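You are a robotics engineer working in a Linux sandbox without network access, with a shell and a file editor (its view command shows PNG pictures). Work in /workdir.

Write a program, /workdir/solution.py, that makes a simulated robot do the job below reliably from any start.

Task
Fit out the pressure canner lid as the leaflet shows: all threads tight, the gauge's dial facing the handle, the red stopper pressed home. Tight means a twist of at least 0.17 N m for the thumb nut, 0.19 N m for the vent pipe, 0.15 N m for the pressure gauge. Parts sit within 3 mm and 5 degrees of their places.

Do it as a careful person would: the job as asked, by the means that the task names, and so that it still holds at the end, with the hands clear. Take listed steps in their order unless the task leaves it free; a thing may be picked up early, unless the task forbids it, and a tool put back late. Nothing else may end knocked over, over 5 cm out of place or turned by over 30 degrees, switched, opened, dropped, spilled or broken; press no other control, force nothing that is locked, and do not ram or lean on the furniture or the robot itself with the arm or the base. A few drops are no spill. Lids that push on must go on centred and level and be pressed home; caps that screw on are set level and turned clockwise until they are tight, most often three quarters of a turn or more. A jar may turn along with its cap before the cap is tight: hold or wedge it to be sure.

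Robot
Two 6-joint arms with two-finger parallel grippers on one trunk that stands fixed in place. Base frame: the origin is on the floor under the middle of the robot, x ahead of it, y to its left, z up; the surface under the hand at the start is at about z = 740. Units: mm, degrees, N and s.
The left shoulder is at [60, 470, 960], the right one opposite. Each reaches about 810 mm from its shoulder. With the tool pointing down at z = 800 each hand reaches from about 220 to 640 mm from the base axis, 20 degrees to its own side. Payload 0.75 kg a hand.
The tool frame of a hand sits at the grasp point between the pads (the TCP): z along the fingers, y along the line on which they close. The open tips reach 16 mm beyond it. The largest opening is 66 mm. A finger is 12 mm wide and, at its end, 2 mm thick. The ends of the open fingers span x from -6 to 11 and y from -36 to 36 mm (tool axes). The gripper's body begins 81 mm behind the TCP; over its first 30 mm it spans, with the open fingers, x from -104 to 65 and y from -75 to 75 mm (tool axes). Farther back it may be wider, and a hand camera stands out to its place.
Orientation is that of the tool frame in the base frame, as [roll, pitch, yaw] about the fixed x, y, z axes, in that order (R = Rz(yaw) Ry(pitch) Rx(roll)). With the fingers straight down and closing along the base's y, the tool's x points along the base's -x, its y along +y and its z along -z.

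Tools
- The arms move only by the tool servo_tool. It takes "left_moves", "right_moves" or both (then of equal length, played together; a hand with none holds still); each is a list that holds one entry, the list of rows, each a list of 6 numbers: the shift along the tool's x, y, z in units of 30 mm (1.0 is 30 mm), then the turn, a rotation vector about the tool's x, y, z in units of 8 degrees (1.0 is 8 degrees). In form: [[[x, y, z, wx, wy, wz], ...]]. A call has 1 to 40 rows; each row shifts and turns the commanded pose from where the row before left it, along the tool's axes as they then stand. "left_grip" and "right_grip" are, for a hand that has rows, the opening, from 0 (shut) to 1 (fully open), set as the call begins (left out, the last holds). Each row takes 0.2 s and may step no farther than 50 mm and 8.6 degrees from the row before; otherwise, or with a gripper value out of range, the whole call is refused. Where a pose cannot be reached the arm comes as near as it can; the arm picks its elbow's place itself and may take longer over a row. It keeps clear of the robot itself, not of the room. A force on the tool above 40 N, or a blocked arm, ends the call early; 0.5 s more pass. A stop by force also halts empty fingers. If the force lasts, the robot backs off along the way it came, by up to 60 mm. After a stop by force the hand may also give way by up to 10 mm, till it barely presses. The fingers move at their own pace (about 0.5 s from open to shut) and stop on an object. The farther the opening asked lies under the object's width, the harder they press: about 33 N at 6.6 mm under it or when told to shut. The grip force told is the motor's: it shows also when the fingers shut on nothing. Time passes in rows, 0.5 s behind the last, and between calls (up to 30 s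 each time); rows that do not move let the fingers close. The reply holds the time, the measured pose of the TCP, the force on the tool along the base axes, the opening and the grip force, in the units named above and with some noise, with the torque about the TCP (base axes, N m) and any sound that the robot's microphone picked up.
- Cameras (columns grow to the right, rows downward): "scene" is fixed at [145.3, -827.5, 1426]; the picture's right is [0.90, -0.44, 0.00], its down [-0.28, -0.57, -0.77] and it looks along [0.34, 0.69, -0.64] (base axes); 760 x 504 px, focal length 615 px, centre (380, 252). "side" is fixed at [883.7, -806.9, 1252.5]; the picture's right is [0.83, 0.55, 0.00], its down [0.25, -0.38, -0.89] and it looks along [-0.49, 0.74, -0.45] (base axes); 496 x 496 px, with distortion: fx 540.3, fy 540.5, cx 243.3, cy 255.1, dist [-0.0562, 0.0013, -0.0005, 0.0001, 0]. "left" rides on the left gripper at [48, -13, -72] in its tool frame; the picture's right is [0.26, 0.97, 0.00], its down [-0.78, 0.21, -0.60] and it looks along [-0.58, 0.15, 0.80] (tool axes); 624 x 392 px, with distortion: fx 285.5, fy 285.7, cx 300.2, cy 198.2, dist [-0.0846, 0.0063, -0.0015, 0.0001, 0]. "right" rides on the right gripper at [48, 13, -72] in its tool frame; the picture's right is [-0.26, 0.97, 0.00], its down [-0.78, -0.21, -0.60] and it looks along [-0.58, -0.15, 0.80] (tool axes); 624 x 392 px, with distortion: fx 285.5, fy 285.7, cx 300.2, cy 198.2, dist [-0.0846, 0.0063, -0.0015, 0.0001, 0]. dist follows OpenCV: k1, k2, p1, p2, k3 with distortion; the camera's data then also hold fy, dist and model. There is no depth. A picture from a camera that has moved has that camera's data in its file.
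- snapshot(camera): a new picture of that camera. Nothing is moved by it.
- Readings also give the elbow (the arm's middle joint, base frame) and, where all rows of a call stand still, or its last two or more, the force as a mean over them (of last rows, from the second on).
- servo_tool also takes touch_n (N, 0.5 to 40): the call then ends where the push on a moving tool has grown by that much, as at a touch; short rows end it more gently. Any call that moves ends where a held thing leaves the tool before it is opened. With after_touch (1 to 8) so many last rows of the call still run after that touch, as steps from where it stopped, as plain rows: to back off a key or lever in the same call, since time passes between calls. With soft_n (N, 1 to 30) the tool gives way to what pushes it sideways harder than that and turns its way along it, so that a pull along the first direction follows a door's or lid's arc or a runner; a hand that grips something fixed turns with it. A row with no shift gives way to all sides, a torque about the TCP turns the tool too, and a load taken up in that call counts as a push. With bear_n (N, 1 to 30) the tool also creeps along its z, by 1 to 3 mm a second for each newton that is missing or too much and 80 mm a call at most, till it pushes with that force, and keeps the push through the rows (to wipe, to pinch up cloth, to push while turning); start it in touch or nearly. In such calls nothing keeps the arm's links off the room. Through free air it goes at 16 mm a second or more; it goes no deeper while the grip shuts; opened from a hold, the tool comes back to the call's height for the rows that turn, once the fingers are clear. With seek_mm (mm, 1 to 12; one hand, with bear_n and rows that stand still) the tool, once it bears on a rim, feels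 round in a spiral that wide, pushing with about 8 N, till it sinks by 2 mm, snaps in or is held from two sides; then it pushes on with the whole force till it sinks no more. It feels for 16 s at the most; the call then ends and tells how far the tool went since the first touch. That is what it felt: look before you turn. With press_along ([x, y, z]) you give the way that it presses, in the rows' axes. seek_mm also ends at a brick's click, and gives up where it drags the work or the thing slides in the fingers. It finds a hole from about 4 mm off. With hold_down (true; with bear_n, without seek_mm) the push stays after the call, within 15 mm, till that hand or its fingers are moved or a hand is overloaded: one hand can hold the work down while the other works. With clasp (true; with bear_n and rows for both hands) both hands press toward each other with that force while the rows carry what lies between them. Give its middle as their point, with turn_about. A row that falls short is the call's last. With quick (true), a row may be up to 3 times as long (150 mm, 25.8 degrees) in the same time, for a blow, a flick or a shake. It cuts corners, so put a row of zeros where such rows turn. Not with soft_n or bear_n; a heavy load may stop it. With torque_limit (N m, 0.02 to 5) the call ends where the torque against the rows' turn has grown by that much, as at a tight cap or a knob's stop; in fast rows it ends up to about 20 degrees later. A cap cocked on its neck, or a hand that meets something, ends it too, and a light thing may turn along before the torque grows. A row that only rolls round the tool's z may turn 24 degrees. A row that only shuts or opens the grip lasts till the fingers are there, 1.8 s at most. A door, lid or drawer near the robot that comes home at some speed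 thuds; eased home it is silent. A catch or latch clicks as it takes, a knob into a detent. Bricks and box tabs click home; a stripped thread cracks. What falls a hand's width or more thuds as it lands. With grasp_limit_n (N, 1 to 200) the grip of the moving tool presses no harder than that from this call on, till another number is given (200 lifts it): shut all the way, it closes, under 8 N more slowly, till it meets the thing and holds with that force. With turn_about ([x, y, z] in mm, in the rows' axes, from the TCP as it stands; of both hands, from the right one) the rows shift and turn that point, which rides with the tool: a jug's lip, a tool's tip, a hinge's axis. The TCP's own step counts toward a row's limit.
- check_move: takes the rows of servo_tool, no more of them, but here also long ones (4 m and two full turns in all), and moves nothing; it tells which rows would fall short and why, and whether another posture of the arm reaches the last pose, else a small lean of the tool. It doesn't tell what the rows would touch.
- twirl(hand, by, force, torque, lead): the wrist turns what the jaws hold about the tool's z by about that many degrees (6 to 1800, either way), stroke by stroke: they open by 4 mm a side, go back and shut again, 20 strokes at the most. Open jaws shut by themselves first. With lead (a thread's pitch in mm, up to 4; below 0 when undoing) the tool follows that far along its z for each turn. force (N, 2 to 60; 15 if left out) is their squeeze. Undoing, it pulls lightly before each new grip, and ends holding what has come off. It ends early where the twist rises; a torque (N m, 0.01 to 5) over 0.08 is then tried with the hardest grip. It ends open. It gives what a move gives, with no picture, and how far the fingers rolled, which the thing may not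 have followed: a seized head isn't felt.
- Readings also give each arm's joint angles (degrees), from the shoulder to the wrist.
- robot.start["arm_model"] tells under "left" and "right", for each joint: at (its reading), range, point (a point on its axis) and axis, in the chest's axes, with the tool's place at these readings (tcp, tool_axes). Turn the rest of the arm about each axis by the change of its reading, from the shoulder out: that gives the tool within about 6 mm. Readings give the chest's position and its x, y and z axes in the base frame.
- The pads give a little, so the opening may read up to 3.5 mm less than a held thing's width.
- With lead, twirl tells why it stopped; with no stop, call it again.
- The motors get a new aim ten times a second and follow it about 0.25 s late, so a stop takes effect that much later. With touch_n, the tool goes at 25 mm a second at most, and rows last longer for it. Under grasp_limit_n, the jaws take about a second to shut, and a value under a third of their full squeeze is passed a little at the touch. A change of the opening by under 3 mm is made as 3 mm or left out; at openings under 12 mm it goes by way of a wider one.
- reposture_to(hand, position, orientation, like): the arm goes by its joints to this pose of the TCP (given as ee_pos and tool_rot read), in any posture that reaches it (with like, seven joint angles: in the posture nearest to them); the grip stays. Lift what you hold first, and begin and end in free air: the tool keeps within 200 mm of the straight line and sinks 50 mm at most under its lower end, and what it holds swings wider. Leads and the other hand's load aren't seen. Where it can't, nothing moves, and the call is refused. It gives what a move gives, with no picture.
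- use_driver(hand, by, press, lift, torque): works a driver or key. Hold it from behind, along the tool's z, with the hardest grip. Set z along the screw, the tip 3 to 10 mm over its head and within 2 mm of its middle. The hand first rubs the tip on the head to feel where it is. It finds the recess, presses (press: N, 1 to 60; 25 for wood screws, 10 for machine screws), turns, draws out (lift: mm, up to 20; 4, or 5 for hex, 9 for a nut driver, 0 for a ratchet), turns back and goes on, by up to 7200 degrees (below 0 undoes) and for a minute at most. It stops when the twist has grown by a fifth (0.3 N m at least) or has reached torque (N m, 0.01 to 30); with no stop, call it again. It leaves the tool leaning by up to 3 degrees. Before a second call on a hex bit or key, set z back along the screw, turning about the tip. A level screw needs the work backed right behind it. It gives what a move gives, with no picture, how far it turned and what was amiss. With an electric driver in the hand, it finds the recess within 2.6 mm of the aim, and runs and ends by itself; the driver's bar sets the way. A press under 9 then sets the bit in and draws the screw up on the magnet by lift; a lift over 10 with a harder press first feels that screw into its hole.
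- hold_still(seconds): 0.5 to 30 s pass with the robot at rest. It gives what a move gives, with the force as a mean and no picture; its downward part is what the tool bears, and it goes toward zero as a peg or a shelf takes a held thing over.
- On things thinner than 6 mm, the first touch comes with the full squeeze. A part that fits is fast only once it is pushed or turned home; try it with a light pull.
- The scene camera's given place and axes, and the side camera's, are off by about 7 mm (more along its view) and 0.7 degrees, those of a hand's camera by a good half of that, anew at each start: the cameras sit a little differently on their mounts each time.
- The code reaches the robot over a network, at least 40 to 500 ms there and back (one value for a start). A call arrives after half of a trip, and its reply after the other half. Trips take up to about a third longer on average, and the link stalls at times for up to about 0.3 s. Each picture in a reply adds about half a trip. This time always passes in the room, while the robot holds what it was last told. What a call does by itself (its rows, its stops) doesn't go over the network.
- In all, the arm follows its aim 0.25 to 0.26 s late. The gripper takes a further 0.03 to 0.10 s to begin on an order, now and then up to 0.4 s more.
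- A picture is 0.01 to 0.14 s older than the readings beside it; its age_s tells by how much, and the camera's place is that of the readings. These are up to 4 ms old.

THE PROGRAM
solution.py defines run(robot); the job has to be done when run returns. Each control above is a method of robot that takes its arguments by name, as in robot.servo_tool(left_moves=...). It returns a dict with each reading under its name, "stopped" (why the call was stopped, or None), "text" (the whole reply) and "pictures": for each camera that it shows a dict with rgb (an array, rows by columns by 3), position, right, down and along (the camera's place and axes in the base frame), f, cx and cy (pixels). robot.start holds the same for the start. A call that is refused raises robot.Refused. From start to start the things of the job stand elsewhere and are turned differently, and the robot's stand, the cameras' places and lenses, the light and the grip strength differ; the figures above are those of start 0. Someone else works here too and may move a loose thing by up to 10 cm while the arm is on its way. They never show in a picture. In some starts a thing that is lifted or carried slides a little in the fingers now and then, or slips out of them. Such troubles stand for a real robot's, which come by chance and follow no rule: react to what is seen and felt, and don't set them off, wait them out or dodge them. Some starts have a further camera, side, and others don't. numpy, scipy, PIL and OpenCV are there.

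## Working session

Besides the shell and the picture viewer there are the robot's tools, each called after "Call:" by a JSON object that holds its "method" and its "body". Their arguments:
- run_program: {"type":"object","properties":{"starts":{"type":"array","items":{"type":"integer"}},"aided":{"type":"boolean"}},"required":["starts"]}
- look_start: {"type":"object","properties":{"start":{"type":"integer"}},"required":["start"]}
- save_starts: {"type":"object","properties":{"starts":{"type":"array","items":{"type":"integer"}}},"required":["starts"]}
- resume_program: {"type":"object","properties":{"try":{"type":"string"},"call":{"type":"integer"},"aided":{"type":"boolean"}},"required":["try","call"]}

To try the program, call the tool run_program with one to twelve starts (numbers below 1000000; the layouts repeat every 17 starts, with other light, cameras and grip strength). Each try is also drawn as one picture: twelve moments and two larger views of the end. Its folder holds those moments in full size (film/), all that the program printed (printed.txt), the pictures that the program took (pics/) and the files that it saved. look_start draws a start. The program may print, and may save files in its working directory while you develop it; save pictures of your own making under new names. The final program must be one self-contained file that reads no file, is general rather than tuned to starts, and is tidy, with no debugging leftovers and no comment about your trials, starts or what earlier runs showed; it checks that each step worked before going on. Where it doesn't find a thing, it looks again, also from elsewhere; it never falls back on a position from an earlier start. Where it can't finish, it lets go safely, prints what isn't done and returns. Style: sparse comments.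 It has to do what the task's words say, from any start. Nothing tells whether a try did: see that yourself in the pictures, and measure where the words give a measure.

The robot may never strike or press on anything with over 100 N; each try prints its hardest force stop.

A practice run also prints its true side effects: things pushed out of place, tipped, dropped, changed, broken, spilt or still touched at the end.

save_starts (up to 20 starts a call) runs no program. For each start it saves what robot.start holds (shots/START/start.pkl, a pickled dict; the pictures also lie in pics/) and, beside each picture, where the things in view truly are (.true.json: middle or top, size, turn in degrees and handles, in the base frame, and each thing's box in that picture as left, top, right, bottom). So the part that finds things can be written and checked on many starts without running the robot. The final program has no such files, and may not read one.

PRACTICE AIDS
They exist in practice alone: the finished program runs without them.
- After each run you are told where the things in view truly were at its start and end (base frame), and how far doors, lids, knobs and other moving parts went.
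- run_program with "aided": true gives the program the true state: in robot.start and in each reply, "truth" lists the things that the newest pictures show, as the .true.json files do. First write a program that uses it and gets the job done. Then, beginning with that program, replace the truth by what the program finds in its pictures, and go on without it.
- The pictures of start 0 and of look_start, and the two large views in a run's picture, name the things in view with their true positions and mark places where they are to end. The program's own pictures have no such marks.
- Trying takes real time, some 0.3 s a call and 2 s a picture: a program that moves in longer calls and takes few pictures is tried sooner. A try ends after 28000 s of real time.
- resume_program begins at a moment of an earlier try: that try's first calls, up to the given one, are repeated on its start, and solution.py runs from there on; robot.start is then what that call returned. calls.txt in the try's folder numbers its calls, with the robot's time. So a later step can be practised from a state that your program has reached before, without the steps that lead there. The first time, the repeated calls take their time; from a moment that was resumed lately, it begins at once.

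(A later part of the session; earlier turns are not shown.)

```bash
cd /workdir; cat src/k_fitting.py src/l_staging.py src/m_job.py
```

```text
# ---------------------------------------------------------------- fitting parts to the lid

class Site:
    """Where a part goes. The heights are those of its foot: as it meets the lid, as far as it slides, and when it is home."""

    def __init__(self, name, kind, at, entry, slid, home, twist=0.0):
        self.name, self.kind, self.twist = name, kind, twist
        self.entry, self.slid, self.home = entry, slid, home
        self.spot = np.array([at[0], at[1], 0.0])

    def at(self, height):
        return pose(self.spot + height * EZ)


PIPE_TOP = 47.0 + PIPE.height
SITES = [Site('handle', HANDLE, (0, 0), STUDS[0][2], LID_TOP, LID_TOP),
         Site('first thumb nut', NUT, STUDS[0], STUDS[0][2], 76.0, 70.3, 0.17),
         Site('second thumb nut', NUT, STUDS[1], STUDS[1][2], 76.0, 70.3, 0.17),
         Site('washer of the vent', WASHER, VENT_PORT, VENT_PORT[2], 45.0, BOSS_TOP),
         Site('washer of the gauge', WASHER, GAUGE_PORT, GAUGE_PORT[2], 45.0, BOSS_TOP),
         Site('vent pipe', PIPE, VENT_PORT, VENT_PORT[2], 51.5, 47.0, 0.19),
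         Site('gauge', GAUGE, GAUGE_PORT, GAUGE_PORT[2], 51.5, 47.0, 0.15),
         Site('stopper', STOPPER, SAFETY_PORT, SAFETY_PORT[2], 42.0, 38.0),
         Site('regulator', REGULATOR, VENT_PORT, PIPE_TOP, 66.0, 66.0),
         Site('first weight ring', RING, VENT_PORT, 112.0, 72.0, 71.0),
         Site('second weight ring', RING, VENT_PORT, 112.0, 82.0, 81.0)]
STROKE = 150.0


class Fitting(Handling):
    """Puts a held part on its site."""

    def goals(self, site):
        return self.scene.lid @ site.at(site.slid) @ site.kind.spins

    def height(self, arm, in_hand):
        """That of a part's foot on the lid."""
        return (arm.tool @ in_hand)[2, 3] - self.scene.lid[2, 3]

    def insert(self, part, site):
        """Slides a part on as far as it goes by itself."""
        arm, scene, goals = part.arm, self.scene, self.goals(site)
        cost = pose_costs(arm, goals @ inverse(part.in_hand), part.hand, self.relief())
        above = shifted(goals, (site.entry - site.slid + 25) * EZ) @ inverse(part.in_hand)
        cost += arm.model.strain(above)
        if site.twist:
            cost += np.abs(arm.chain.solve(above)[:, 5] - 0.75 * STROKE * arm.side) / 100
        spin = part.kind.spins[cost.argmin()]

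        def tool(height, aside=0 * EZ):
            return shifted(scene.lid @ site.at(height) @ spin @ inverse(part.in_hand), aside)

        self.travel(arm, tool(site.entry + 28))
        inside = max(site.slid, site.entry - 6)
        for attempt in range(9):
            if attempt % 3 == 0:
                arm.move(tool(site.entry + 22), 8, rest=1)
                view = self.look(arm)
                self.check_hold(part, view)
                hide(view, part.kind.shape, part.place)
                if not self.sight_lid([view], site.spot + site.entry * EZ):
                    self.find_lid(arms=[arm])
                    raise Trouble('the lid is no longer where it was')
                keep(view, scene.lid_shape(), scene.lid)
            aside = 1.2 * bearing(heading(arm.tool[:3, 0]) + 137.5 * attempt) * (attempt % 3 > 0)
            foot = part.in_hand[:3, 3]
            arm.move(tool(site.entry + 5, aside), 5)
            arm.settle(tool(site.entry + 3.5, aside), foot, 0.6, 2.0)
            trace = [apply(arm.tool - tool(site.entry), foot)]
            for height in np.linspace(site.entry + 1, inside - 3, 4):
                arm.move(tool(height, aside), 2, free=False)
                trace.append(apply(arm.tool - tool(site.entry), foot))
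            note('insert', site.name, attempt, *trace, arm.force)
            if self.height(arm, part.in_hand) < (site.entry + inside) / 2:
                break
        else:
            arm.move(tool(site.entry + 25), 8)
            raise Trouble('the %s does not go on' % site.name)
        for height in np.arange(site.slid - 2.5, inside - 4, 8)[::-1]:
            arm.move(tool(height), 3, free=False)
            note('  down', height, apply(arm.tool - tool(0), foot), arm.force)
        return spin

    def leave(self, part, site):
        """Lets go of a part that is on its site."""
        arm = part.arm
        arm.grip(part.hand.opening)
        on_lid = inverse(self.scene.lid) @ arm.tool @ part.in_hand
        part.arm, part.on_lid = None, site.at(max(on_lid[2, 3], site.home)) @ spun(heading(on_lid[:3, 0]))
        self.scene.place_lid(self.scene.lid)
        arm.move(arm.tool @ back(40), 8, free=False)

    def turn(self, arm, site, in_hand):
        """One stroke of the wrist. Tells whether the thread came tight."""
        trace, free = [], []
        while arm.side * arm.aim[5] > -STROKE:
            twist = arm.torque[2]
            near = self.height(arm, in_hand) < site.home + 2.5
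            arm.roll(min(3 if twist > 0.16 else 15 if near else 45, STROKE + arm.side * arm.aim[5] + 0.01), 10)
            trace.append('%d:%.2f' % (-arm.side * arm.q[5], arm.torque[2]) + sounds(arm.reply))
            if arm.torque[2] > 0.33:
                break
        note('stroke', self.height(arm, in_hand), arm.opening, *trace)
        return arm.torque[2] > 0.33

    def regrip(self, arm, part, site, angle=None):
        """Takes a part that is on its thread from straight above, with the wrist wound back."""
        scene, kind = self.scene, part.kind
        grasp = max((g for g in grasps(kind) if g.screws), key=lambda g: -g.cost)
        grip = grasp.tool @ pose((PAD - 0.5) * EX)
        spins = spun(np.arange(0.0, 360, 5 if kind.round else 180))
        rolls = arm.side * arm.chain.solve(part.place @ spins @ grip)[:, 5]
        spin = spins[np.where(rolls < STROKE + 5, rolls, -999).argmax()]
        clear = 0 if kind.round else kind.height - grasp.middle[2] + 14
        above = arm.model.motor_angles(part.place @ spin @ grip @ back(clear + 8))
        arm.follow(arm.sweep(above), grasp.hand.opening + 6, rest=1)
        view = self.look(arm)
        if not self.sight_lid([view], part.on_lid[:3, 3]):
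            raise Trouble('the lid is no longer where it was')
        place, share, _ = fit(kind.shape, part.place, [view], (0.3, 0.3, 2, 0.3, 0.3, 0.01 if kind.round else 8))
        note('regrip', share, inverse(scene.lid)[:3] @ place[:, 3] - site.spot, heading((inverse(scene.lid) @ place)[:3, 0]))
        keep(view, kind.shape, place)
        part.on_lid = site.at(place[2, 3] - scene.lid[2, 3]) @ spun(heading(place[:3, 0]) - heading(scene.lid[:3, 0]))
        part.place = scene.lid @ part.on_lid
        tool = part.place @ spin @ grip
        arm.move(tool, 5, grasp.hand.opening)
        arm.settle(tool, 12 * EZ, 1.0, 1.5, 3)
        in_hand = inverse(arm.tool) @ part.place
        if not -5 < arm.grip(0) - grasp.hand.width < 3:
            raise Trouble('the fingers did not close on the %s' % site.name)
        return in_hand, grasp.hand, clear

    def screw(self, part, site):
        arm, scene = part.arm, self.scene
        in_hand, hand, clear = part.in_hand, part.hand, 0 if part.kind.round else 38
        part.arm, part.on_lid = None, site.at(site.slid)
        for stroke in range(16):
            tight = self.turn(arm, site, in_hand)
            arm.relax()
            arm.grip(hand.opening + 6)
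            on_lid = inverse(scene.lid) @ arm.tool @ in_hand
            part.on_lid = site.at(on_lid[2, 3]) @ spun(heading(on_lid[:3, 0]))
            scene.place_lid(scene.lid)
            if tight:
                arm.move(arm.tool @ back(45), 8, free=False)
                return
            if clear:
                arm.move(arm.tool @ back(clear), 8, free=False)
            in_hand, hand, clear = self.regrip(arm, part, site)
        raise Trouble('the %s does not come tight' % site.name)

    def press(self, part, site):
        """Pushes a part home with the shut fingertips."""
        scene, relief = self.scene, self.relief(part)
        top, hand = site.spot + (part.on_lid[2, 3] + part.kind.height) * EZ, Hand(0)
        turns = np.array([pointing_down(facing, lean) for facing in range(0, 360, 15) for lean in (0, -12, 12, -24, 24)])
        tips = pose(top, turns) @ pose([-2.3, 0, -15.7])
        costs = np.array([pose_costs(arm, scene.lid @ tips, hand, relief) for arm in self.arms])
        if not np.isfinite(costs.min()):
            raise Trouble('no hand can press the %s' % site.name)
        which, k = np.unravel_index(costs.argmin(), costs.shape)
        arm, tip = self.arms[which], tips[k]
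        self.travel(arm, shifted(scene.lid @ tip, 30 * EZ), 0.0)
        if not self.sight_lid([self.look(arm)], top):
            raise Trouble('the lid is no longer where it was')
        tool = scene.lid @ tip
        arm.move(shifted(tool, 5 * EZ), 6)
        arm.settle(shifted(tool, 4 * EZ), 15 * EZ, 0.8, 2)
        arm.move(shifted(tool, -1 * EZ), 2, free=False)
        for force in (4, 8, 12, 16, 20, 23, 26, 29, 32):
            q = arm.model.motor_angles(shifted(tool, (arm.tool[2, 3] - tool[2, 3]) * EZ))
            arm.send([q + arm.friction.lead(q, np.sign(arm.bend(q, -EZ))) + arm.bend(q, -force * EZ)] * 2)
            note('press', force, apply(arm.tool - tool, 15.7 * EZ), arm.force)
            if norm(arm.force) > 33:
                break
        arm.send([arm.aim + share * (arm.resting() - arm.aim) for share in (0.3, 0.6, 1)])
        arm.move(shifted(arm.tool, 40 * EZ), 8, free=False)


# ---------------------------------------------------------------- sliding the lid within reach

LID_DRAG, LID_TWIST = 4.0, 0.38


def near_enough(lid, goal, distance, angle):
    return norm((lid - goal)[:2, 3]) < distance and turn_between(lid, goal) < angle


def lid_way(start, goal):
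    """Poses in small steps; the lid is turned at that end of its way which is nearer to the robot."""
    shift, turn = (goal - start)[:3, 3] * [1, 1, 0], wrap(heading(goal[:3, 0]) - heading(start[:3, 0]))
    slides = [(shift / count, 0) for count in [int(np.ceil(norm(shift) / 14))] for _ in range(count) if norm(shift) > 8]
    turns = [(0 * EZ, turn / count) for count in [int(np.ceil(abs(turn) / 10))] for _ in range(count) if abs(turn) > 4]
    way = [start]
    for step, angle in slides + turns if shift[0] < 0 else turns + slides:
        way.append(shifted(way[-1], step) @ spun(angle))
    return np.array(way)


class Staging(Fitting):
    """Drags the lid by its handle where a site is out of an arm's reach."""

    def stations(self, home):
        """The lid's pose, then those that it can be slid to without touching anything or tipping off the table."""
        scene = self.scene
        heights = raised(scene.ground, scene.loose_shape())[::CELL, ::CELL]
        under = np.linalg.norm(GRID - scene.lid[:2, 3], axis=2) < LID_RADIUS
        room = CELL * ndimage.distance_transform_edt(under | (heights < heights.min() + 3))
        inland = CELL * ndimage.distance_transform_edt(np.maximum.accumulate(scene.table, 0))
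        spots = []
        for shift in itertools.product(range(0, -121, -30), range(-40, 41, 20), [0]):
            line = np.linspace(scene.lid[:2, 3], home[:2, 3] + shift[:2], 12)
            cells = tuple(np.rint((line - CORNER) / CELL).astype(int).T)
            if room[cells].min() > min(LID_RADIUS + 10, room[cells][0] - 2) and inland[cells][-1] > 100:
                spots.append(shifted(home, np.array(shift)))
        return np.array([scene.lid] + [spot @ spun(turn) for spot in spots for turn in np.arange(0.0, 360, 30)])

    def site_costs(self, site, part, lids):
        """What it costs to fit a part, for each pose of the lid."""
        kind, relief = site.kind, self.relief(part)
        fetch = passed_on(kind, {arm: pick_options(arm, part, relief)[0] for arm in self.arms}, 2)
        goals = (lids @ site.at(site.slid))[:, None] @ kind.spins[::2 if kind.round else 1]
        costs = [np.full(len(lids), 60.0)]
        for arm, cost in fetch.items():
            leans = {}
            for k in np.argsort(cost)[:np.isfinite(cost).sum()]:
                grasp = grasps(kind)[k]
                if grasp.screws or not site.twist:
                    leans.setdefault(grasp.lean, (grasp.tool, cost[k]))
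            costs += [cost + reach_costs(arm, goals @ tool).min(1) for lean, (tool, cost) in leans.items() if lean < 58]
        return np.min(costs, 0)

    def stage(self, work, home):
        """Moves the lid if that pays for the work that is left: pairs of site and part."""
        lids = self.stations(home)
        ahead = np.array([0 if near_enough(lid, home, 35, 20) else LID_MOVE for lid in lids])
        for site, part in reversed([pair for pair in work if pair[1].place is not None]):
            ahead = np.minimum(ahead, ahead.min() + LID_MOVE) + self.site_costs(site, part, lids)
        moves = np.array([LID_MOVE + norm((lid - lids[0])[:3, 3]) / 100 + turn_between(lid, lids[0]) / 120 for lid in lids])
        best = (ahead + moves * (np.arange(len(lids)) > 0)).argmin()
        note('stage', len(lids), ahead[0], ahead[best], (lids[best] - home)[:2, 3], heading((inverse(home) @ lids[best])[:3, 0]))
        if best:
            self.move_lid(lids[best], 12, 7)

    def move_lid(self, goal, distance, angle):
        for _ in range(6):
            self.find_lid()
            if near_enough(self.scene.lid, goal, distance, angle):
                return
            self.drag(lid_way(self.scene.lid, goal))

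    def drag(self, way):
        """Takes the handle, and draws the lid as far along a way as one grasp allows."""
        scene, relief = self.scene, self.relief()
        handle = next(part for part in scene.parts if part.kind is HANDLE)
        bare, choices = Relief(scene.ground), []
        for arm, grasp, spin in itertools.product(self.arms, grasps(HANDLE), HANDLE.spins):
            grip = handle.on_lid @ spin @ grasp.tool
            if not any(grasp.middle[:2]) and grip[2, 2] < -0.6:
                costs = pose_costs(arm, way @ grip, grasp.hand, bare)
                count = int(np.argmax(np.r_[costs, np.inf] > 7))
                if count > 1:
                    cost = costs[:count].mean() + relief.cost(way[0] @ grip, grasp.hand.points) + grasp.cost
                    choices.append((cost + 3 * (count < len(way)) - 4 * count / len(way), arm, grasp, grip, count))
        cost, arm, grasp, grip, count = min(choices, key=lambda choice: choice[0], default=[np.inf] * 5)
        if not np.isfinite(cost):
            raise Trouble('the lid cannot be slid')
        note('drag', arm.hand, cost, count, len(way), angle_between(grip[:3, 2], -EZ))
        self.travel(arm, scene.lid @ grip @ back(35), grasp.hand.opening + 6)
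        if not self.sight_lid([self.look(arm)], grip[:3, 3]):
            raise Trouble('the lid is no longer where it was')
        self.close_on(arm, grasp, scene.lid @ grip, 'handle')
        grip, lag = inverse(scene.lid) @ arm.tool, np.zeros(6)
        for start, goal in zip(way, way[1:count]):
            shift, turn = (goal - start)[:3, 3], heading((inverse(start) @ goal)[:3, 0])
            path = arm.line(goal @ grip, 8)
            push = arm.bend(path[-1], LID_DRAG * unit(shift), LID_TWIST * np.sign(round(turn)))
            arm.follow(path, free=False, extra=push + lag)
            lag = np.clip(lag + 0.4 * (path[-1] - arm.q), -3, 3)
            scene.place_lid(upright(arm.tool @ inverse(grip)))
            scene.lid[2, 3] = way[0, 2, 3]
            note('  dragged', (arm.tool @ inverse(grip) - goal)[:3, 3], heading((inverse(goal) @ scene.lid)[:3, 0]), tilt(arm.tool @ inverse(grip)), arm.opening)
        arm.relax()
        arm.grip(grasp.hand.opening + 6)
        scene.place_lid(scene.lid)
        arm.move(arm.tool @ back(45), 8, free=False)


# ---------------------------------------------------------------- the job

class Job(Staging):
    """Works through the leaflet's steps."""

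    def __init__(self, robot):
        super().__init__(robot)
        self.home, self.fitted, self.done = None, {}, []

    def survey(self):
        for arm in self.arms:
            arm.anchor()
        views = self.look_round()
        self.calibrate(views)
        self.scene.read(views)
        self.home = self.scene.lid

    def work_left(self):
        """The open sites in their order, each with a part. Of two like steps, the easier comes first."""
        sites = [site for site in SITES if site not in self.done]
        begun = [(site, self.fitted[site]) for site in sites if site in self.fitted and self.fitted[site].on_lid is not None]
        parts = [part for part in self.scene.parts if part.on_lid is None]
        pairs = [(site, part) for site in sites[:1 + (sites[0].kind in (NUT, WASHER))] for part in parts
                 if part.kind is site.kind is sites[0].kind]

        def cost(pair):
            site, part = pair
            if part.place is None:
                return np.inf
            return self.site_costs(site, part, self.scene.lid[None])[0] - 100 * bool(part.arm)

        work = begun or [min(pairs, key=cost) if len(pairs) > 1 else pairs[0]]
        for site in sites:
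            if site is not work[0][0]:
                work.append((site, next(p for p in parts if p.kind is site.kind and p not in dict(work).values())))
        return work

    def step(self):
        work = self.work_left()
        site, part = work[0]
        self.fitted[site] = part
        note('STEP', site.name)
        if part.on_lid is None:
            if self.done and not part.arm:
                self.stage(work, self.home)
            self.fetch(part, self.goals(site), site.twist > 0)
            stash(self, 'held ' + site.name)
            self.insert(part, site)
        if site.twist:
            self.screw(part, site)
        else:
            self.leave(part, site)
        if site.kind is STOPPER:
            self.press(part, site)
        self.verify(part, site)
        self.done.append(site)
        stash(self, 'done ' + site.name)

    def verify(self, part, site):
        """Looks whether a part sits on its site."""
        on_lid, part.on_lid = part.on_lid, None
        part.place = self.scene.lid @ on_lid
        views = self.find_lid(apply(on_lid, part.kind.middle))
        place, score = search(part.kind.shape, [self.scene.lid @ on_lid], views, 2, 6, 3)
        seen = inverse(self.scene.lid) @ place
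        for view in views:
            keep(view, part.kind.shape, place)
        note('VERIFY', site.name, score, seen[:3, 3] - site.spot, tilt(seen), heading(seen[:3, 0]), 'felt', on_lid[2, 3])
        part.on_lid = site.at(seen[2, 3]) @ spun(heading(seen[:3, 0]))
        self.scene.place_lid(self.scene.lid)

    def recover(self):
        """Frees both hands after trouble, and keeps hold of a loose part."""
        lost = []
        for arm in sorted(self.arms, key=lambda a: bool(self.held(a))):
            part = self.held(arm)
            arm.send([arm.aim])
            if part and abs(arm.opening - part.hand.width) > 6:
                lost.append((part, arm.tool[:3, 3]))
                part.arm = part.place = part = None
            if not arm.parked:
                arm.relax()
                if not part:
                    arm.grip(arm.opening + 16)
                away = 25 * EZ if part else -25 * arm.tool[:3, 2]
                arm.follow(arm.line(shifted(arm.tool, away), 8), free=False)
                arm.follow(arm.sweep(arm.lifted(arm.q, arm.tool[2, 3] + 30), 12), free=False)
            if not arm.aim_known:
                arm.anchor()
        for part, point in lost:
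            self.look_near(part, point)
```

```bash
cd /workdir; cat src/b_calib.py src/d_shapes.py src/e_parts.py
```

```text
# ---------------------------------------------------------------- cameras and calibration

CAMERA_MOUNT = {'left': pose([48.35, -12.85, -72.3], rot([-31.17, -23.98, 72.40])),
                'right': pose([48.35, 12.85, -72.3], rot([-25.68, -33.38, 100.87]))}


class ArmModel:
    """Where an arm's tool and camera truly are, given its motor readings."""

    # joint offsets, joint sag per N m, shift and turn of the camera on its mount, shift of the shoulder
    SPREAD = np.array([1.5, 1, 1, 3, 3, 3, 1e-3, 0.02, 0.03, 0.1, 0.2, 1e-3, 5, 5, 5, 0.45, 0.45, 0.45, 2, 2, 2])

    def __init__(self, hand):
        self.hand, self.chain, self.values = hand, Chain(hand), np.zeros(len(self.SPREAD))
        self.camera_offset, self.grey = np.zeros(3), np.zeros(3)

    def true_angles(self, q):
        return q + self.values[:6] + self.values[6:12] * self.chain.gravity(q)

    def tool(self, q):
        return shifted(self.chain.forward(self.true_angles(q)), self.values[18:])

    def mount(self):
        nominal = CAMERA_MOUNT[self.hand]
        return pose(nominal[:3, 3] + self.values[12:15], rot(self.values[15:18]) @ nominal[:3, :3])

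    def motor_angles(self, tool):
        """The readings at which the tool is truly at this pose."""
        q = self.chain.solve(shifted(tool, -self.values[18:]))
        return q - self.values[:6] - self.values[6:12] * self.chain.gravity(q)

    def strain(self, tools):
        """For each pose: 0 well within the joints' ranges, more near their ends, infinite beyond."""
        q = self.chain.solve(shifted(tools, -self.values[18:])) - self.values[:6]
        room = np.minimum(q - JOINT_LOW, JOINT_HIGH - q) / [20, 8, 35, 30, 15, 25]
        return np.where(room.min(-1) < 0, np.inf, ((1 - room).clip(0) ** 2).sum(-1))

    def camera_slopes(self, q):
        """The camera's pose, and how it turns (rad) and shifts with each of the values."""
        tool, points, axes = self.chain.frames(self.true_angles(q))
        camera = tool @ self.mount()
        joints = np.radians(np.vstack([axes.T, np.cross(axes, camera[:3, 3] - points).T]))
        none = np.zeros((3, 3))
        mount = np.block([[none, np.radians(tool[:3, :3]), none], [tool[:3, :3], none, np.eye(3)]])
        return shifted(camera, self.values[18:]), np.hstack([joints, joints * self.chain.gravity(q), mount])


class View:
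    """One picture of a hand's camera, with the readings that belong to it."""

    def __init__(self, picture, model, opening):
        self.rgb, self.model, self.opening = np.asarray(picture['rgb']), model, opening
        axes = Rotation.from_matrix(np.column_stack([picture[k] for k in ('right', 'down', 'along')])).as_matrix()
        self.given = pose(picture['position'], axes) @ inverse(CAMERA_MOUNT[model.hand])
        self.matrix = np.array([[picture['f'], 0, picture['cx']], [0, picture.get('fy', picture['f']), picture['cy']],
                                [0, 0, 1.0]])
        self.dist = np.array(picture.get('dist', np.zeros(5)), float)
        self.shape = self.rgb.shape[:2]
        smooth = cv2.GaussianBlur(16 * np.sqrt(self.rgb.astype(np.float32)), (0, 0), 0.6)
        self.slope_x, self.slope_y = (cv2.Scharr(smooth, -1, dx, 1 - dx) / 32 for dx in (1, 0))
        self.faint, self.layers = 4.0, None
        self.clear = np.full(self.shape, 255, np.uint8)
        self.update()

    def update(self):
        self.q = self.model.chain.solve(shifted(self.given, -self.model.camera_offset))
        self.tool = self.model.tool(self.q)
        self.camera = self.tool @ self.model.mount()
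        self.eye = self.camera[:3, 3]

    def project(self, points):
        """Pixels of points; those behind the camera or far beside it land outside the picture."""
        local = (np.asarray(points, float) - self.eye) @ self.camera[:3, :3]
        depth = np.maximum(local[..., 2], 1e-3)
        x, y = local[..., 0] / depth, local[..., 1] / depth
        r2 = np.minimum(x * x + y * y, 4.0)
        k1, k2, p1, p2, k3 = self.dist
        gain = 1 + r2 * (k1 + r2 * (k2 + r2 * k3))
        xc, yc = np.clip(x, -2, 2), np.clip(y, -2, 2)
        u = x * gain + 2 * p1 * xc * yc + p2 * (r2 + 2 * xc * xc)
        v = y * gain + 2 * p2 * xc * yc + p1 * (r2 + 2 * yc * yc)
        return np.clip(np.stack([u, v], -1) * np.diag(self.matrix)[:2] + self.matrix[:2, 2], -5e3, 5e3)

    def shows(self, pixels):
        column, row = np.rint(pixels[..., 0]).astype(int), np.rint(pixels[..., 1]).astype(int)
        inside = (column > 1) & (column < self.shape[1] - 2) & (row > 1) & (row < self.shape[0] - 2)
        return inside & (self.clear[row * inside, column * inside] > 0)

    def undistort(self, pixels):
        pixels = np.asarray(pixels, float).reshape(-1, 1, 2)
        return cv2.undistortPointsIter(pixels, self.matrix, self.dist, None, None, (3, 20, 1e-6))[:, 0]

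    def rays(self, pixels):
        flat = self.undistort(pixels)
        return unit(np.column_stack([flat, np.ones(len(flat))]) @ self.camera[:3, :3].T)

    def on_level(self, pixels, z):
        rays = self.rays(pixels)
        return self.eye + rays * ((z - self.eye[2]) / np.minimum(rays[:, 2], -1e-3))[:, None]


def feature_tracks(views, masks):
    """Points seen in three views or more: rough places, and rows of (view, point, x, y)."""
    sift = cv2.SIFT_create(1200, contrastThreshold=0.015, enable_precise_upscale=True)
    found = []
    for view, mask in zip(views, masks):
        keys, marks = sift.detectAndCompute(cv2.cvtColor(view.rgb, cv2.COLOR_RGB2GRAY), mask.astype(np.uint8))
        if len(keys) < 10:
            found.append(None)
            continue
        pixels, spot = np.unique(np.array([k.pt for k in keys]), axis=0, return_inverse=True)
        marks = np.sqrt(marks / marks.sum(1, keepdims=True))
        found.append((view.undistort(pixels), view.rays(pixels), spot.ravel(), marks))
    parent = {}

    def root(a):
        while parent.setdefault(a, a) != a:
            a = parent[a]
        return a

    for i, j in itertools.combinations([k for k, f in enumerate(found) if f], 2):
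        (flat_i, rays_i, spot_i, marks_i), (flat_j, rays_j, spot_j, marks_j) = found[i], found[j]
        plane = unit(np.cross(views[i].eye - views[j].eye, rays_i[spot_i]))
        alike = (marks_i @ marks_j.T) * (np.abs(plane @ rays_j[spot_j].T) < 0.2)
        rows, best = np.arange(len(alike)), alike.argmax(1)
        first, mutual = alike[rows, best], alike.argmax(0)[best] == rows
        alike[rows, best] = 0
        good = mutual & (1 - first < 0.6 * (1 - alike.max(1)))
        a, b = spot_i[good], spot_j[best[good]]
        if len(a) < 14:
            continue
        _, keep = cv2.findEssentialMat(flat_i[a], flat_j[b], np.eye(3), cv2.RANSAC, 0.99, 0.003, 300)
        if keep is not None and keep.sum() >= max(12, 0.3 * len(a)):
            for m, n in zip(a[keep[:, 0] > 0], b[keep[:, 0] > 0]):
                parent[root((i, m))] = root((j, n))
    tracks = {}
    for node in list(parent):
        tracks.setdefault(root(node), []).append(node)
    points, seen = [], []
    for track in tracks.values():
        if len(track) < 3 or len({i for i, _ in track}) < len(track):
            continue
        rays, eyes = np.array([found[i][1][m] for i, m in track]), np.array([views[i].eye for i, _ in track])
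        across = np.eye(3) - rays[:, :, None] * rays[:, None]
        if np.linalg.eigvalsh(across.mean(0))[0] < 0.004:
            continue
        point = np.linalg.solve(across.sum(0), np.einsum('nij,nj->i', across, eyes))
        if ((point - eyes) * rays).sum(1).min() > 80:
            seen += [(i, len(points), *found[i][0][m]) for i, m in track]
            points.append(point)
    return np.array(points), np.array(seen)


def adjust(views, points, seen, rounds=22):
    """Fits both arm models and the points to the sightings. Returns each sighting's miss (px)."""
    models = list(dict.fromkeys(v.model for v in views))
    size, count = len(ArmModel.SPREAD), len(views)
    which, point = seen[:, 0].astype(int), seen[:, 1].astype(int)
    play = np.zeros((count, 6))
    stiffness = 1 / np.r_[np.tile(ArmModel.SPREAD, len(models)), np.tile([4e-4] * 3 + [0.15] * 3, count)] ** 2
    focal, rows = views[0].matrix[0, 0], np.repeat(np.arange(2 * len(seen)), 9)
    columns = np.repeat(np.hstack([6 * which[:, None] + np.arange(6), 6 * count + 3 * point[:, None] + np.arange(3)]), 2, 0)
    for step in range(rounds):
        slopes = np.hstack([np.zeros((6 * count, size * len(models))), np.eye(6 * count)])
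        cameras = np.zeros((count, 4, 4))
        for i, view in enumerate(views):
            k = size * models.index(view.model)
            camera, slopes[6 * i:6 * i + 6, k:k + size] = view.model.camera_slopes(view.q)
            cameras[i] = pose(camera[:3, 3] + play[i, 3:], rot(np.degrees(play[i, :3])) @ camera[:3, :3])
        offset, back = points[point] - cameras[which, :3, 3], cameras[which, :3, :3].transpose(0, 2, 1)
        local = np.einsum('nij,nj->ni', back, offset)
        depth = np.maximum(local[:, 2:], 20)
        miss = focal * (local[:, :2] / depth - seen[:, 2:])
        length = np.linalg.norm(miss, axis=1)
        weight = 1 / (0.4 * np.sqrt(1 + (length / max(0.5, 12 * 0.75 ** step)) ** 2))
        lens = np.concatenate([np.eye(2) / depth[:, :, None], -(local[:, :2] / depth ** 2)[:, :, None]], 2)
        by_point = focal * weight[:, None, None] * lens @ back
        blocks = np.concatenate([by_point @ skew(offset), -by_point, by_point], 2)
        jacobian = sparse.csr_matrix((blocks.ravel(), (rows, columns.ravel())))
        by_camera, by_points = jacobian[:, :6 * count], jacobian[:, 6 * count:]
        own = np.tile(1e-5 * np.eye(3), (len(points), 1, 1))
        np.add.at(own, point, by_point.transpose(0, 2, 1) @ by_point)
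        own = sparse.bsr_matrix((np.linalg.inv(own), np.arange(len(points)), np.arange(len(points) + 1)))
        shared, residual = by_camera.T @ by_points, (miss * weight[:, None]).ravel()
        pull = by_points.T @ residual
        normal = slopes.T @ (by_camera.T @ by_camera - shared @ own @ shared.T).toarray() @ slopes + np.diag(stiffness)
        drift = np.r_[np.ravel([m.values for m in models]), play.ravel()]
        change = -np.linalg.solve(normal, slopes.T @ (by_camera.T @ residual - shared @ (own @ pull)) + stiffness * drift)
        points = points - (own @ (pull + shared.T @ (slopes @ change))).reshape(-1, 3)
        for k, model in enumerate(models):
            model.values = model.values + change[size * k:size * (k + 1)]
        play += change[size * len(models):].reshape(-1, 6)
    for view in views:
        view.update()
    return length


# ---------------------------------------------------------------- shapes, and fitting them to pictures

REACHES = (8, 6, 4, 3, 2, 2, 1.5)


class Solid:
    """A convex piece: its planes, and points along its edges with the two faces that meet there."""

    def __init__(self, corners, tone=None, spacing=2.0):
        hull = ConvexHull(corners)
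        self.corners, self.tone = hull.points[hull.vertices], tone
        self.planes = np.unique(hull.equations.round(5), axis=0)
        normals, edges = hull.equations[:, :3], []
        for face, k in itertools.product(range(len(normals)), range(3)):
            other = hull.neighbors[face, k]
            if other > face and normals[face] @ normals[other] < 0.99999:
                a, b = hull.points[np.delete(hull.simplices[face], k)]
                count = max(1, round(norm(b - a) / spacing))
                edges += [(a + (b - a) * (n + 0.5) / count, b - a, normals[face], normals[other]) for n in range(count)]
        self.points, tangents, self.first, self.second = np.array(edges).transpose(1, 0, 2)
        self.tangents, self.sharp = unit(tangents), (self.first * self.second).sum(1) < 0.8

    def moved(self, place):
        other = copy.copy(self)
        other.corners, other.points = apply(place, self.corners), apply(place, self.points)
        other.tangents, other.first, other.second = (v @ place[:3, :3].T for v in (self.tangents, self.first, self.second))
        other.planes = self.planes @ inverse(place)
        return other

    def top(self, x, y):
        """The height of its upper side over a grid; 0 beside it."""
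        high, low = np.full(x.shape, np.inf), np.zeros(x.shape)
        for a, b, c, d in self.planes:
            level = -(a * x + b * y + d) / (c if abs(c) > 1e-4 else 1e-4)
            high, low = (high, np.maximum(low, level)) if c < -1e-4 else (np.minimum(high, level), low)
        return np.where(high > low, high, 0)

    def hides(self, eye, points):
        start = self.planes[:, :3] @ eye + self.planes[:, 3] + 0.02
        end = points @ self.planes[:, :3].T + self.planes[:, 3] + 0.02
        crossing = start / np.where(start == end, 1e-9, start - end)
        enter = np.where(start >= end, crossing, 0).max(1)
        return enter < np.where(start < end, crossing, 1).min(1).clip(max=1) - 0.002


def lathed(profile, tone=None, place=np.eye(4), sides=32, spacing=2.0):
    """A solid turned about z from pairs of radius and height."""
    ring = np.array([bearing(360 * k / sides) for k in range(sides)]) * (1 + (np.pi / sides) ** 2 / 2)
    return Solid(apply(place, np.vstack([radius * ring + z * EZ for radius, z in profile])), tone, spacing)


def rod(radius, low, high, tone=None, at=(0, 0), **options):
    return lathed([(radius, low), (radius, high)], tone, pose([*at, 0]), **options)


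def block(x, y, z, tone=None, spacing=2.0):
    return Solid(np.array(list(itertools.product(x, y, z)), float), tone, spacing)


def moved(shape, place):
    return [solid.moved(place) for solid in shape]


def edge_points(shape):
    return np.vstack([solid.points for solid in shape])


def gap(shape, points):
    """How far, at least, the nearest point of each set lies outside a shape; below 0, inside."""
    return np.min([(points @ s.planes[:, :3].T + s.planes[:, 3]).max(-1).min(-1) for s in shape], 0)


def outline(shape, eye):
    """The edges of a shape that show from the eye: points, tangents, outward normals on a contour, and whose they are."""
    found = []
    for k, solid in enumerate(shape):
        toward = eye - solid.points
        first, second = (toward * solid.first).sum(1), (toward * solid.second).sum(1)
        contour = (first > 0) != (second > 0)
        shown = contour | (solid.sharp & (first > 0))
        outward = unit(solid.first + solid.second) * contour[:, None]
        found.append(np.column_stack([solid.points, solid.tangents, outward, np.full(len(shown), k)])[shown])
    found = np.vstack(found)
    for k, solid in enumerate(shape):
        found = found[~solid.hides(eye, found[:, :3]) | (found[:, 9] == k)]
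    return found[:, :3], found[:, 3:6], found[:, 6:9], found[:, 9].astype(int)


def sample(image, pixels):
    pixels = np.asarray(pixels, np.float32)
    if pixels.ndim == 2:
        return sample(image, pixels[:, None])[:, 0]
    return cv2.remap(image, pixels, None, cv2.INTER_LINEAR)


def edge_strength(view, pixels, normals, steps):
    at = pixels[:, None] + steps[:, None] * normals[:, None]
    gx, gy = sample(view.slope_x, at), sample(view.slope_y, at)
    nx, ny = normals[:, :1, None], normals[:, 1:, None]
    return np.sqrt(np.maximum(((gx * nx + gy * ny) ** 2 - (gx * ny - gy * nx) ** 2).sum(2), 0))


def edge_misses(shape, place, view, reach):
    """For each edge point in view: where it is, how its pixel moves across the edge, how far the nearest
    edge in the picture lies, and how clear that is."""
    points, tangents, outward, owner = outline(shape, apply(inverse(place), view.eye))
    points, tangents = apply(place, points), tangents @ place[:3, :3].T
    pixels = view.project(points)
    keep = view.shows(pixels)
    if keep.sum() < 4:
        return np.zeros((0, 3)), np.zeros((0, 3)), np.zeros(0), np.zeros(0), np.zeros(0, int)
    points, tangents, pixels, owner = points[keep], tangents[keep], pixels[keep], owner[keep]
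    slopes = (view.project(points[:, None] + 0.1 * np.eye(3)) - pixels[:, None]) / 0.1
    along = np.einsum('ni,nij->nj', tangents, slopes)
    normals = unit(along[:, ::-1] * [1, -1])
    steps = np.arange(-np.ceil(reach) - 1, np.ceil(reach) + 1.1, 1.0)
    strength = edge_strength(view, pixels, normals, steps)
    before, middle, after = strength[:, :-2], strength[:, 1:-1], strength[:, 2:]
    offsets = steps[1:-1] + 0.5 * (before - after) / np.minimum(before - 2 * middle + after, -1e-3)
    clear = middle ** 2 / (middle ** 2 + view.faint ** 2) * ((middle >= before) & (middle > after))
    best = (clear * np.exp(-(offsets / reach) ** 2)).argmax(1)
    rows = np.arange(len(best))
    return (points, np.einsum('nij,nj->ni', slopes, normals), np.clip(offsets[rows, best], -20, 20),
            clear[rows, best], owner)


def fit(shape, place, views, spread=(20, 20, 20, 20, 20, 20), reaches=REACHES, axes=np.eye(3)):
    """Moves a shape onto the edges in the views; spread is how far it may shift and turn on the given axes.
    Returns the pose, the share of its edges that were found, and the covariance."""
    start, frame = place, np.kron(np.eye(2), axes)
    prior = frame @ np.diag(1 / np.square(spread)) @ frame.T
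    for reach in reaches:
        found = [edge_misses(shape, place, view, reach) for view in views]
        points, slopes, misses, clear, _ = (np.concatenate(part) for part in zip(*found))
        if len(points) < 8:
            return start, 0.0, np.linalg.inv(prior)
        jacobian = np.hstack([slopes, np.radians(np.cross(points - place[:3, 3], slopes))])
        drift = np.r_[place[:3, 3] - start[:3, 3], rotvec(place[:3, :3] @ start[:3, :3].T)]
        step = np.zeros(6)
        for scale in (reach, reach / 2, reach / 3):
            weights = 0.5 * clear / (1 + ((misses - jacobian @ step) / scale) ** 2) ** 2
            normal = jacobian.T @ (weights[:, None] * jacobian) + prior
            step = np.linalg.solve(normal, jacobian.T @ (weights * misses) - prior @ drift)
        place = pose(place[:3, 3] + step[:3], rot(step[3:]) @ place[:3, :3])
    return place, float((clear * np.exp(-(misses - jacobian @ step) ** 2 / 2)).mean()), np.linalg.inv(normal)


def fingers(opening, travel=0.0):
    """Both fingers at an opening, with the room that they need to open farther."""
    inner, outer = (lambda z: 0.096 * (15.7 - z)), (lambda z: travel / 2 + 3.3 + 0.306 * (15.7 - max(z, -60)))
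    bulge = [(22.4 + 7.4 * np.cos(a), -52.2 + 7.4 * np.sin(a)) for a in np.radians(np.arange(-90, 61, 30))]
    outlines = [[(-3, 15.7), (7.7, 15.7), (25.9, -60), (-25.5, -60)], bulge + [(-15, -60), (19, -39)],
                [(-25.5, -60), (20, -60), (20, -81), (-31, -81)]]
    return [Solid([(x, side * (opening / 2 + y), z) for x, z in corners for y in (inner(z), outer(z))], 'dark', spacing)
            for side in (1, -1) for corners, spacing in zip(outlines, (3.0, 12.0, 15.0))]


def paint(view, shape, place, grow=0):
    """The pixels that a shape covers."""
    mask = np.zeros(view.shape, np.uint8)
    for solid in shape:
        points = apply(place, np.vstack([solid.corners, solid.points]))
        points = points[(points - view.eye) @ view.camera[:3, 2] > 8]
        if len(points) > 2:
            cv2.fillConvexPoly(mask, cv2.convexHull(np.rint(8 * view.project(points)).astype(np.int32)), 255, shift=3)
    return cv2.dilate(mask, cv2.getStructuringElement(cv2.MORPH_ELLIPSE, (2 * grow + 1,) * 2)) if grow else mask


def mask_fingers(view, grow=4):
    view.clear = 255 - paint(view, fingers(view.opening), view.tool, grow)


# ---------------------------------------------------------------- the lid and its parts

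# Each part's frame has its origin at the middle of its foot and z up, as it stands when fitted.
# The lid's x axis points to the gauge's port.
LID_RADIUS, LID_TOP, BOSS_TOP = 135.0, 36.3, 43.0
STUDS = [np.array([0.0, 58.0, 80.0]), np.array([0.0, -58.0, 80.0])]
GAUGE_PORT, VENT_PORT = np.array([76.0, 0.0, 55.5]), np.array([-72.0, 30.0, 55.5])
SAFETY_PORT = np.array([-66.0, -50.0, 46.0])


def mouth(radius, z, at=(0, 0)):
    return rod(radius, z - 0.06, z + 0.06, None, at, sides=20)


def port(at):
    return [rod(13.5, LID_TOP, BOSS_TOP, 'steel', at[:2]),
            lathed([(4.7, BOSS_TOP), (4.7, at[2] - 1), (4.0, at[2])], 'brass', pose([*at[:2], 0]), 20, 1.0)]


LID_BODY = [rod(LID_RADIUS, 0, 9, 'steel', sides=90, spacing=10),
            lathed([(127, 9), (108, LID_TOP)], 'steel', sides=90, spacing=50)]
LID_FITTINGS = [rod(12.9, LID_TOP, SAFETY_PORT[2], 'steel', SAFETY_PORT[:2]), mouth(5.8, SAFETY_PORT[2], SAFETY_PORT[:2]),
                *port(GAUGE_PORT), *port(VENT_PORT), *(rod(2.8, LID_TOP, s[2], 'steel', s[:2], sides=16) for s in STUDS)]
LID = LID_BODY + LID_FITTINGS

BOARD = [block((-150, 150), (-110, 110), (-10, 0), 'board', 8.0)]
WASHER_STANDS = np.array([[-30.0, 30.0, 7.0], [-30.0, -30.0, 7.0]])
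WASHER_RACK = [block((x - 17, x + 17), (y - 5, y + 5), (0, z)) for x, y, z in WASHER_STANDS] + [rod(10, 0, 9, at=(-100, 40))]
PEG = [rod(4.5, 0, 9, at=(95, -30))]


class Kind:
    """A kind of part.
    mark: a tone, and the height and size of a patch that has it.
    rests, leans: its tilts on level ground, and when it lies across a step.
    holds: where the fingers may close: middle, direction, width."""

    def __init__(self, name, count, shape, mark, rests, leans, holds, is_round=True):
        self.name, self.count, self.shape, self.holds = name, count, shape, holds
        self.rests, self.leans = rests, leans
        self.tone, self.mark, self.patch = mark[0], np.array([0, 0, mark[1]], float), mark[2]
        self.sure = {'blue': 1.2, 'red': 1.1}.get(self.tone, 0.9)
        self.points, self.round = edge_points(shape), is_round
        self.height = self.points[:, 2].max()
        self.middle = self.height / 2 * EZ
        self.spins = spun(np.arange(0.0, 360, 15 if is_round else 180))
        self.flip = pose(self.height * EZ, rot(180 * EY))

    def attitudes(self, tilts):
        arm = np.linalg.norm(self.points - self.mark, axis=1).max()
        headings = np.linspace(0, 360, int(max(arm, 10)), endpoint=False)
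        return [rot(h * EZ) @ rot(t * EY) for t in tilts for h in (headings if t % 180 or not self.round else [0])]


HANDLE = Kind('handle', 1, [block((-10.5, 10.5), (-49, 49), (24, 32), 'dark', 4.0),
                            *(rod(12, 0, 34, 'dark', s[:2]) for s in STUDS), *(mouth(3.3, 34, s[:2]) for s in STUDS)],
              ('dark', 26, 10), (0, 90, 180), (), [((0, y, 27.5), EX, 21) for y in (0, 30, -30)], is_round=False)
NUT = Kind('thumb nut', 2, [lathed([(12.2, 0), (12.2, 13.5), (11.2, 16)], 'brass'), mouth(3.6, 0)],
           ('brass', 8, 7), (0, 90), (30,), [((0, 0, 8), EY, 24.4)])
WASHER = Kind('washer', 2, [rod(12.5, 0, 4, 'blue'), mouth(5.3, 0), mouth(5.3, 4)],
              ('blue', 3, 9), (0,), (25,), [((0, 0, 3), EY, 25)])
PIPE = Kind('vent pipe', 1, [rod(12.3, 0, 14.4, 'steel'), rod(4, 14.4, 43.5, 'steel', sides=20), mouth(6.0, 0)],
            ('steel', 10, 8), (0, 105), (88, 122), [((0, 0, 7.5), EY, 24.6)])
GAUGE = Kind('gauge', 1, [lathed([(26, -11), (28, -9), (28, 9), (26, 11)], 'steel', pose([0, 0, 46], rot(90 * EY)), 48, 4.0),
                          lathed([(11.1, 0), (11.1, 14.6), (5.4, 20.3)], 'brass'), mouth(6.0, 0)],
             ('brass', 9, 7), (0, 90), (),
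             [((0, 0, 50), EX, 22), ((0, 0, 46), EY, 56), ((0, 0, 7), EY, 22.2), ((0, 0, 7), EX, 22.2)], is_round=False)
STOPPER = Kind('stopper', 1, [lathed([(10.3, 8), (10.3, 16.2), (5, 18)], 'red'), rod(5.3, 0, 8, 'red', sides=20)],
               ('red', 12, 7), (0, 90, 180), (30, 62), [((0, 0, 13.5), EY, 20.6)])
REGULATOR = Kind('regulator', 1, [rod(18.9, 0, 5, 'steel'), rod(9.4, 5, 28, 'steel'),
                                  lathed([(9, 28), (9, 42.5), (7, 46)], 'dark')],
                 ('dark', 37, 5), (0, 104), (15,), [((0, 0, 22), EY, 18.8)])
RING = Kind('weight ring', 2, [rod(21, 0, 10, 'brass', sides=48), mouth(10.6, 0), mouth(10.6, 10)],
            ('brass', 7, 14), (0,), (22,), [((0, 0, 6), EY, 42)])
KINDS = [HANDLE, GAUGE, RING, REGULATOR, NUT, WASHER, STOPPER, PIPE]
```

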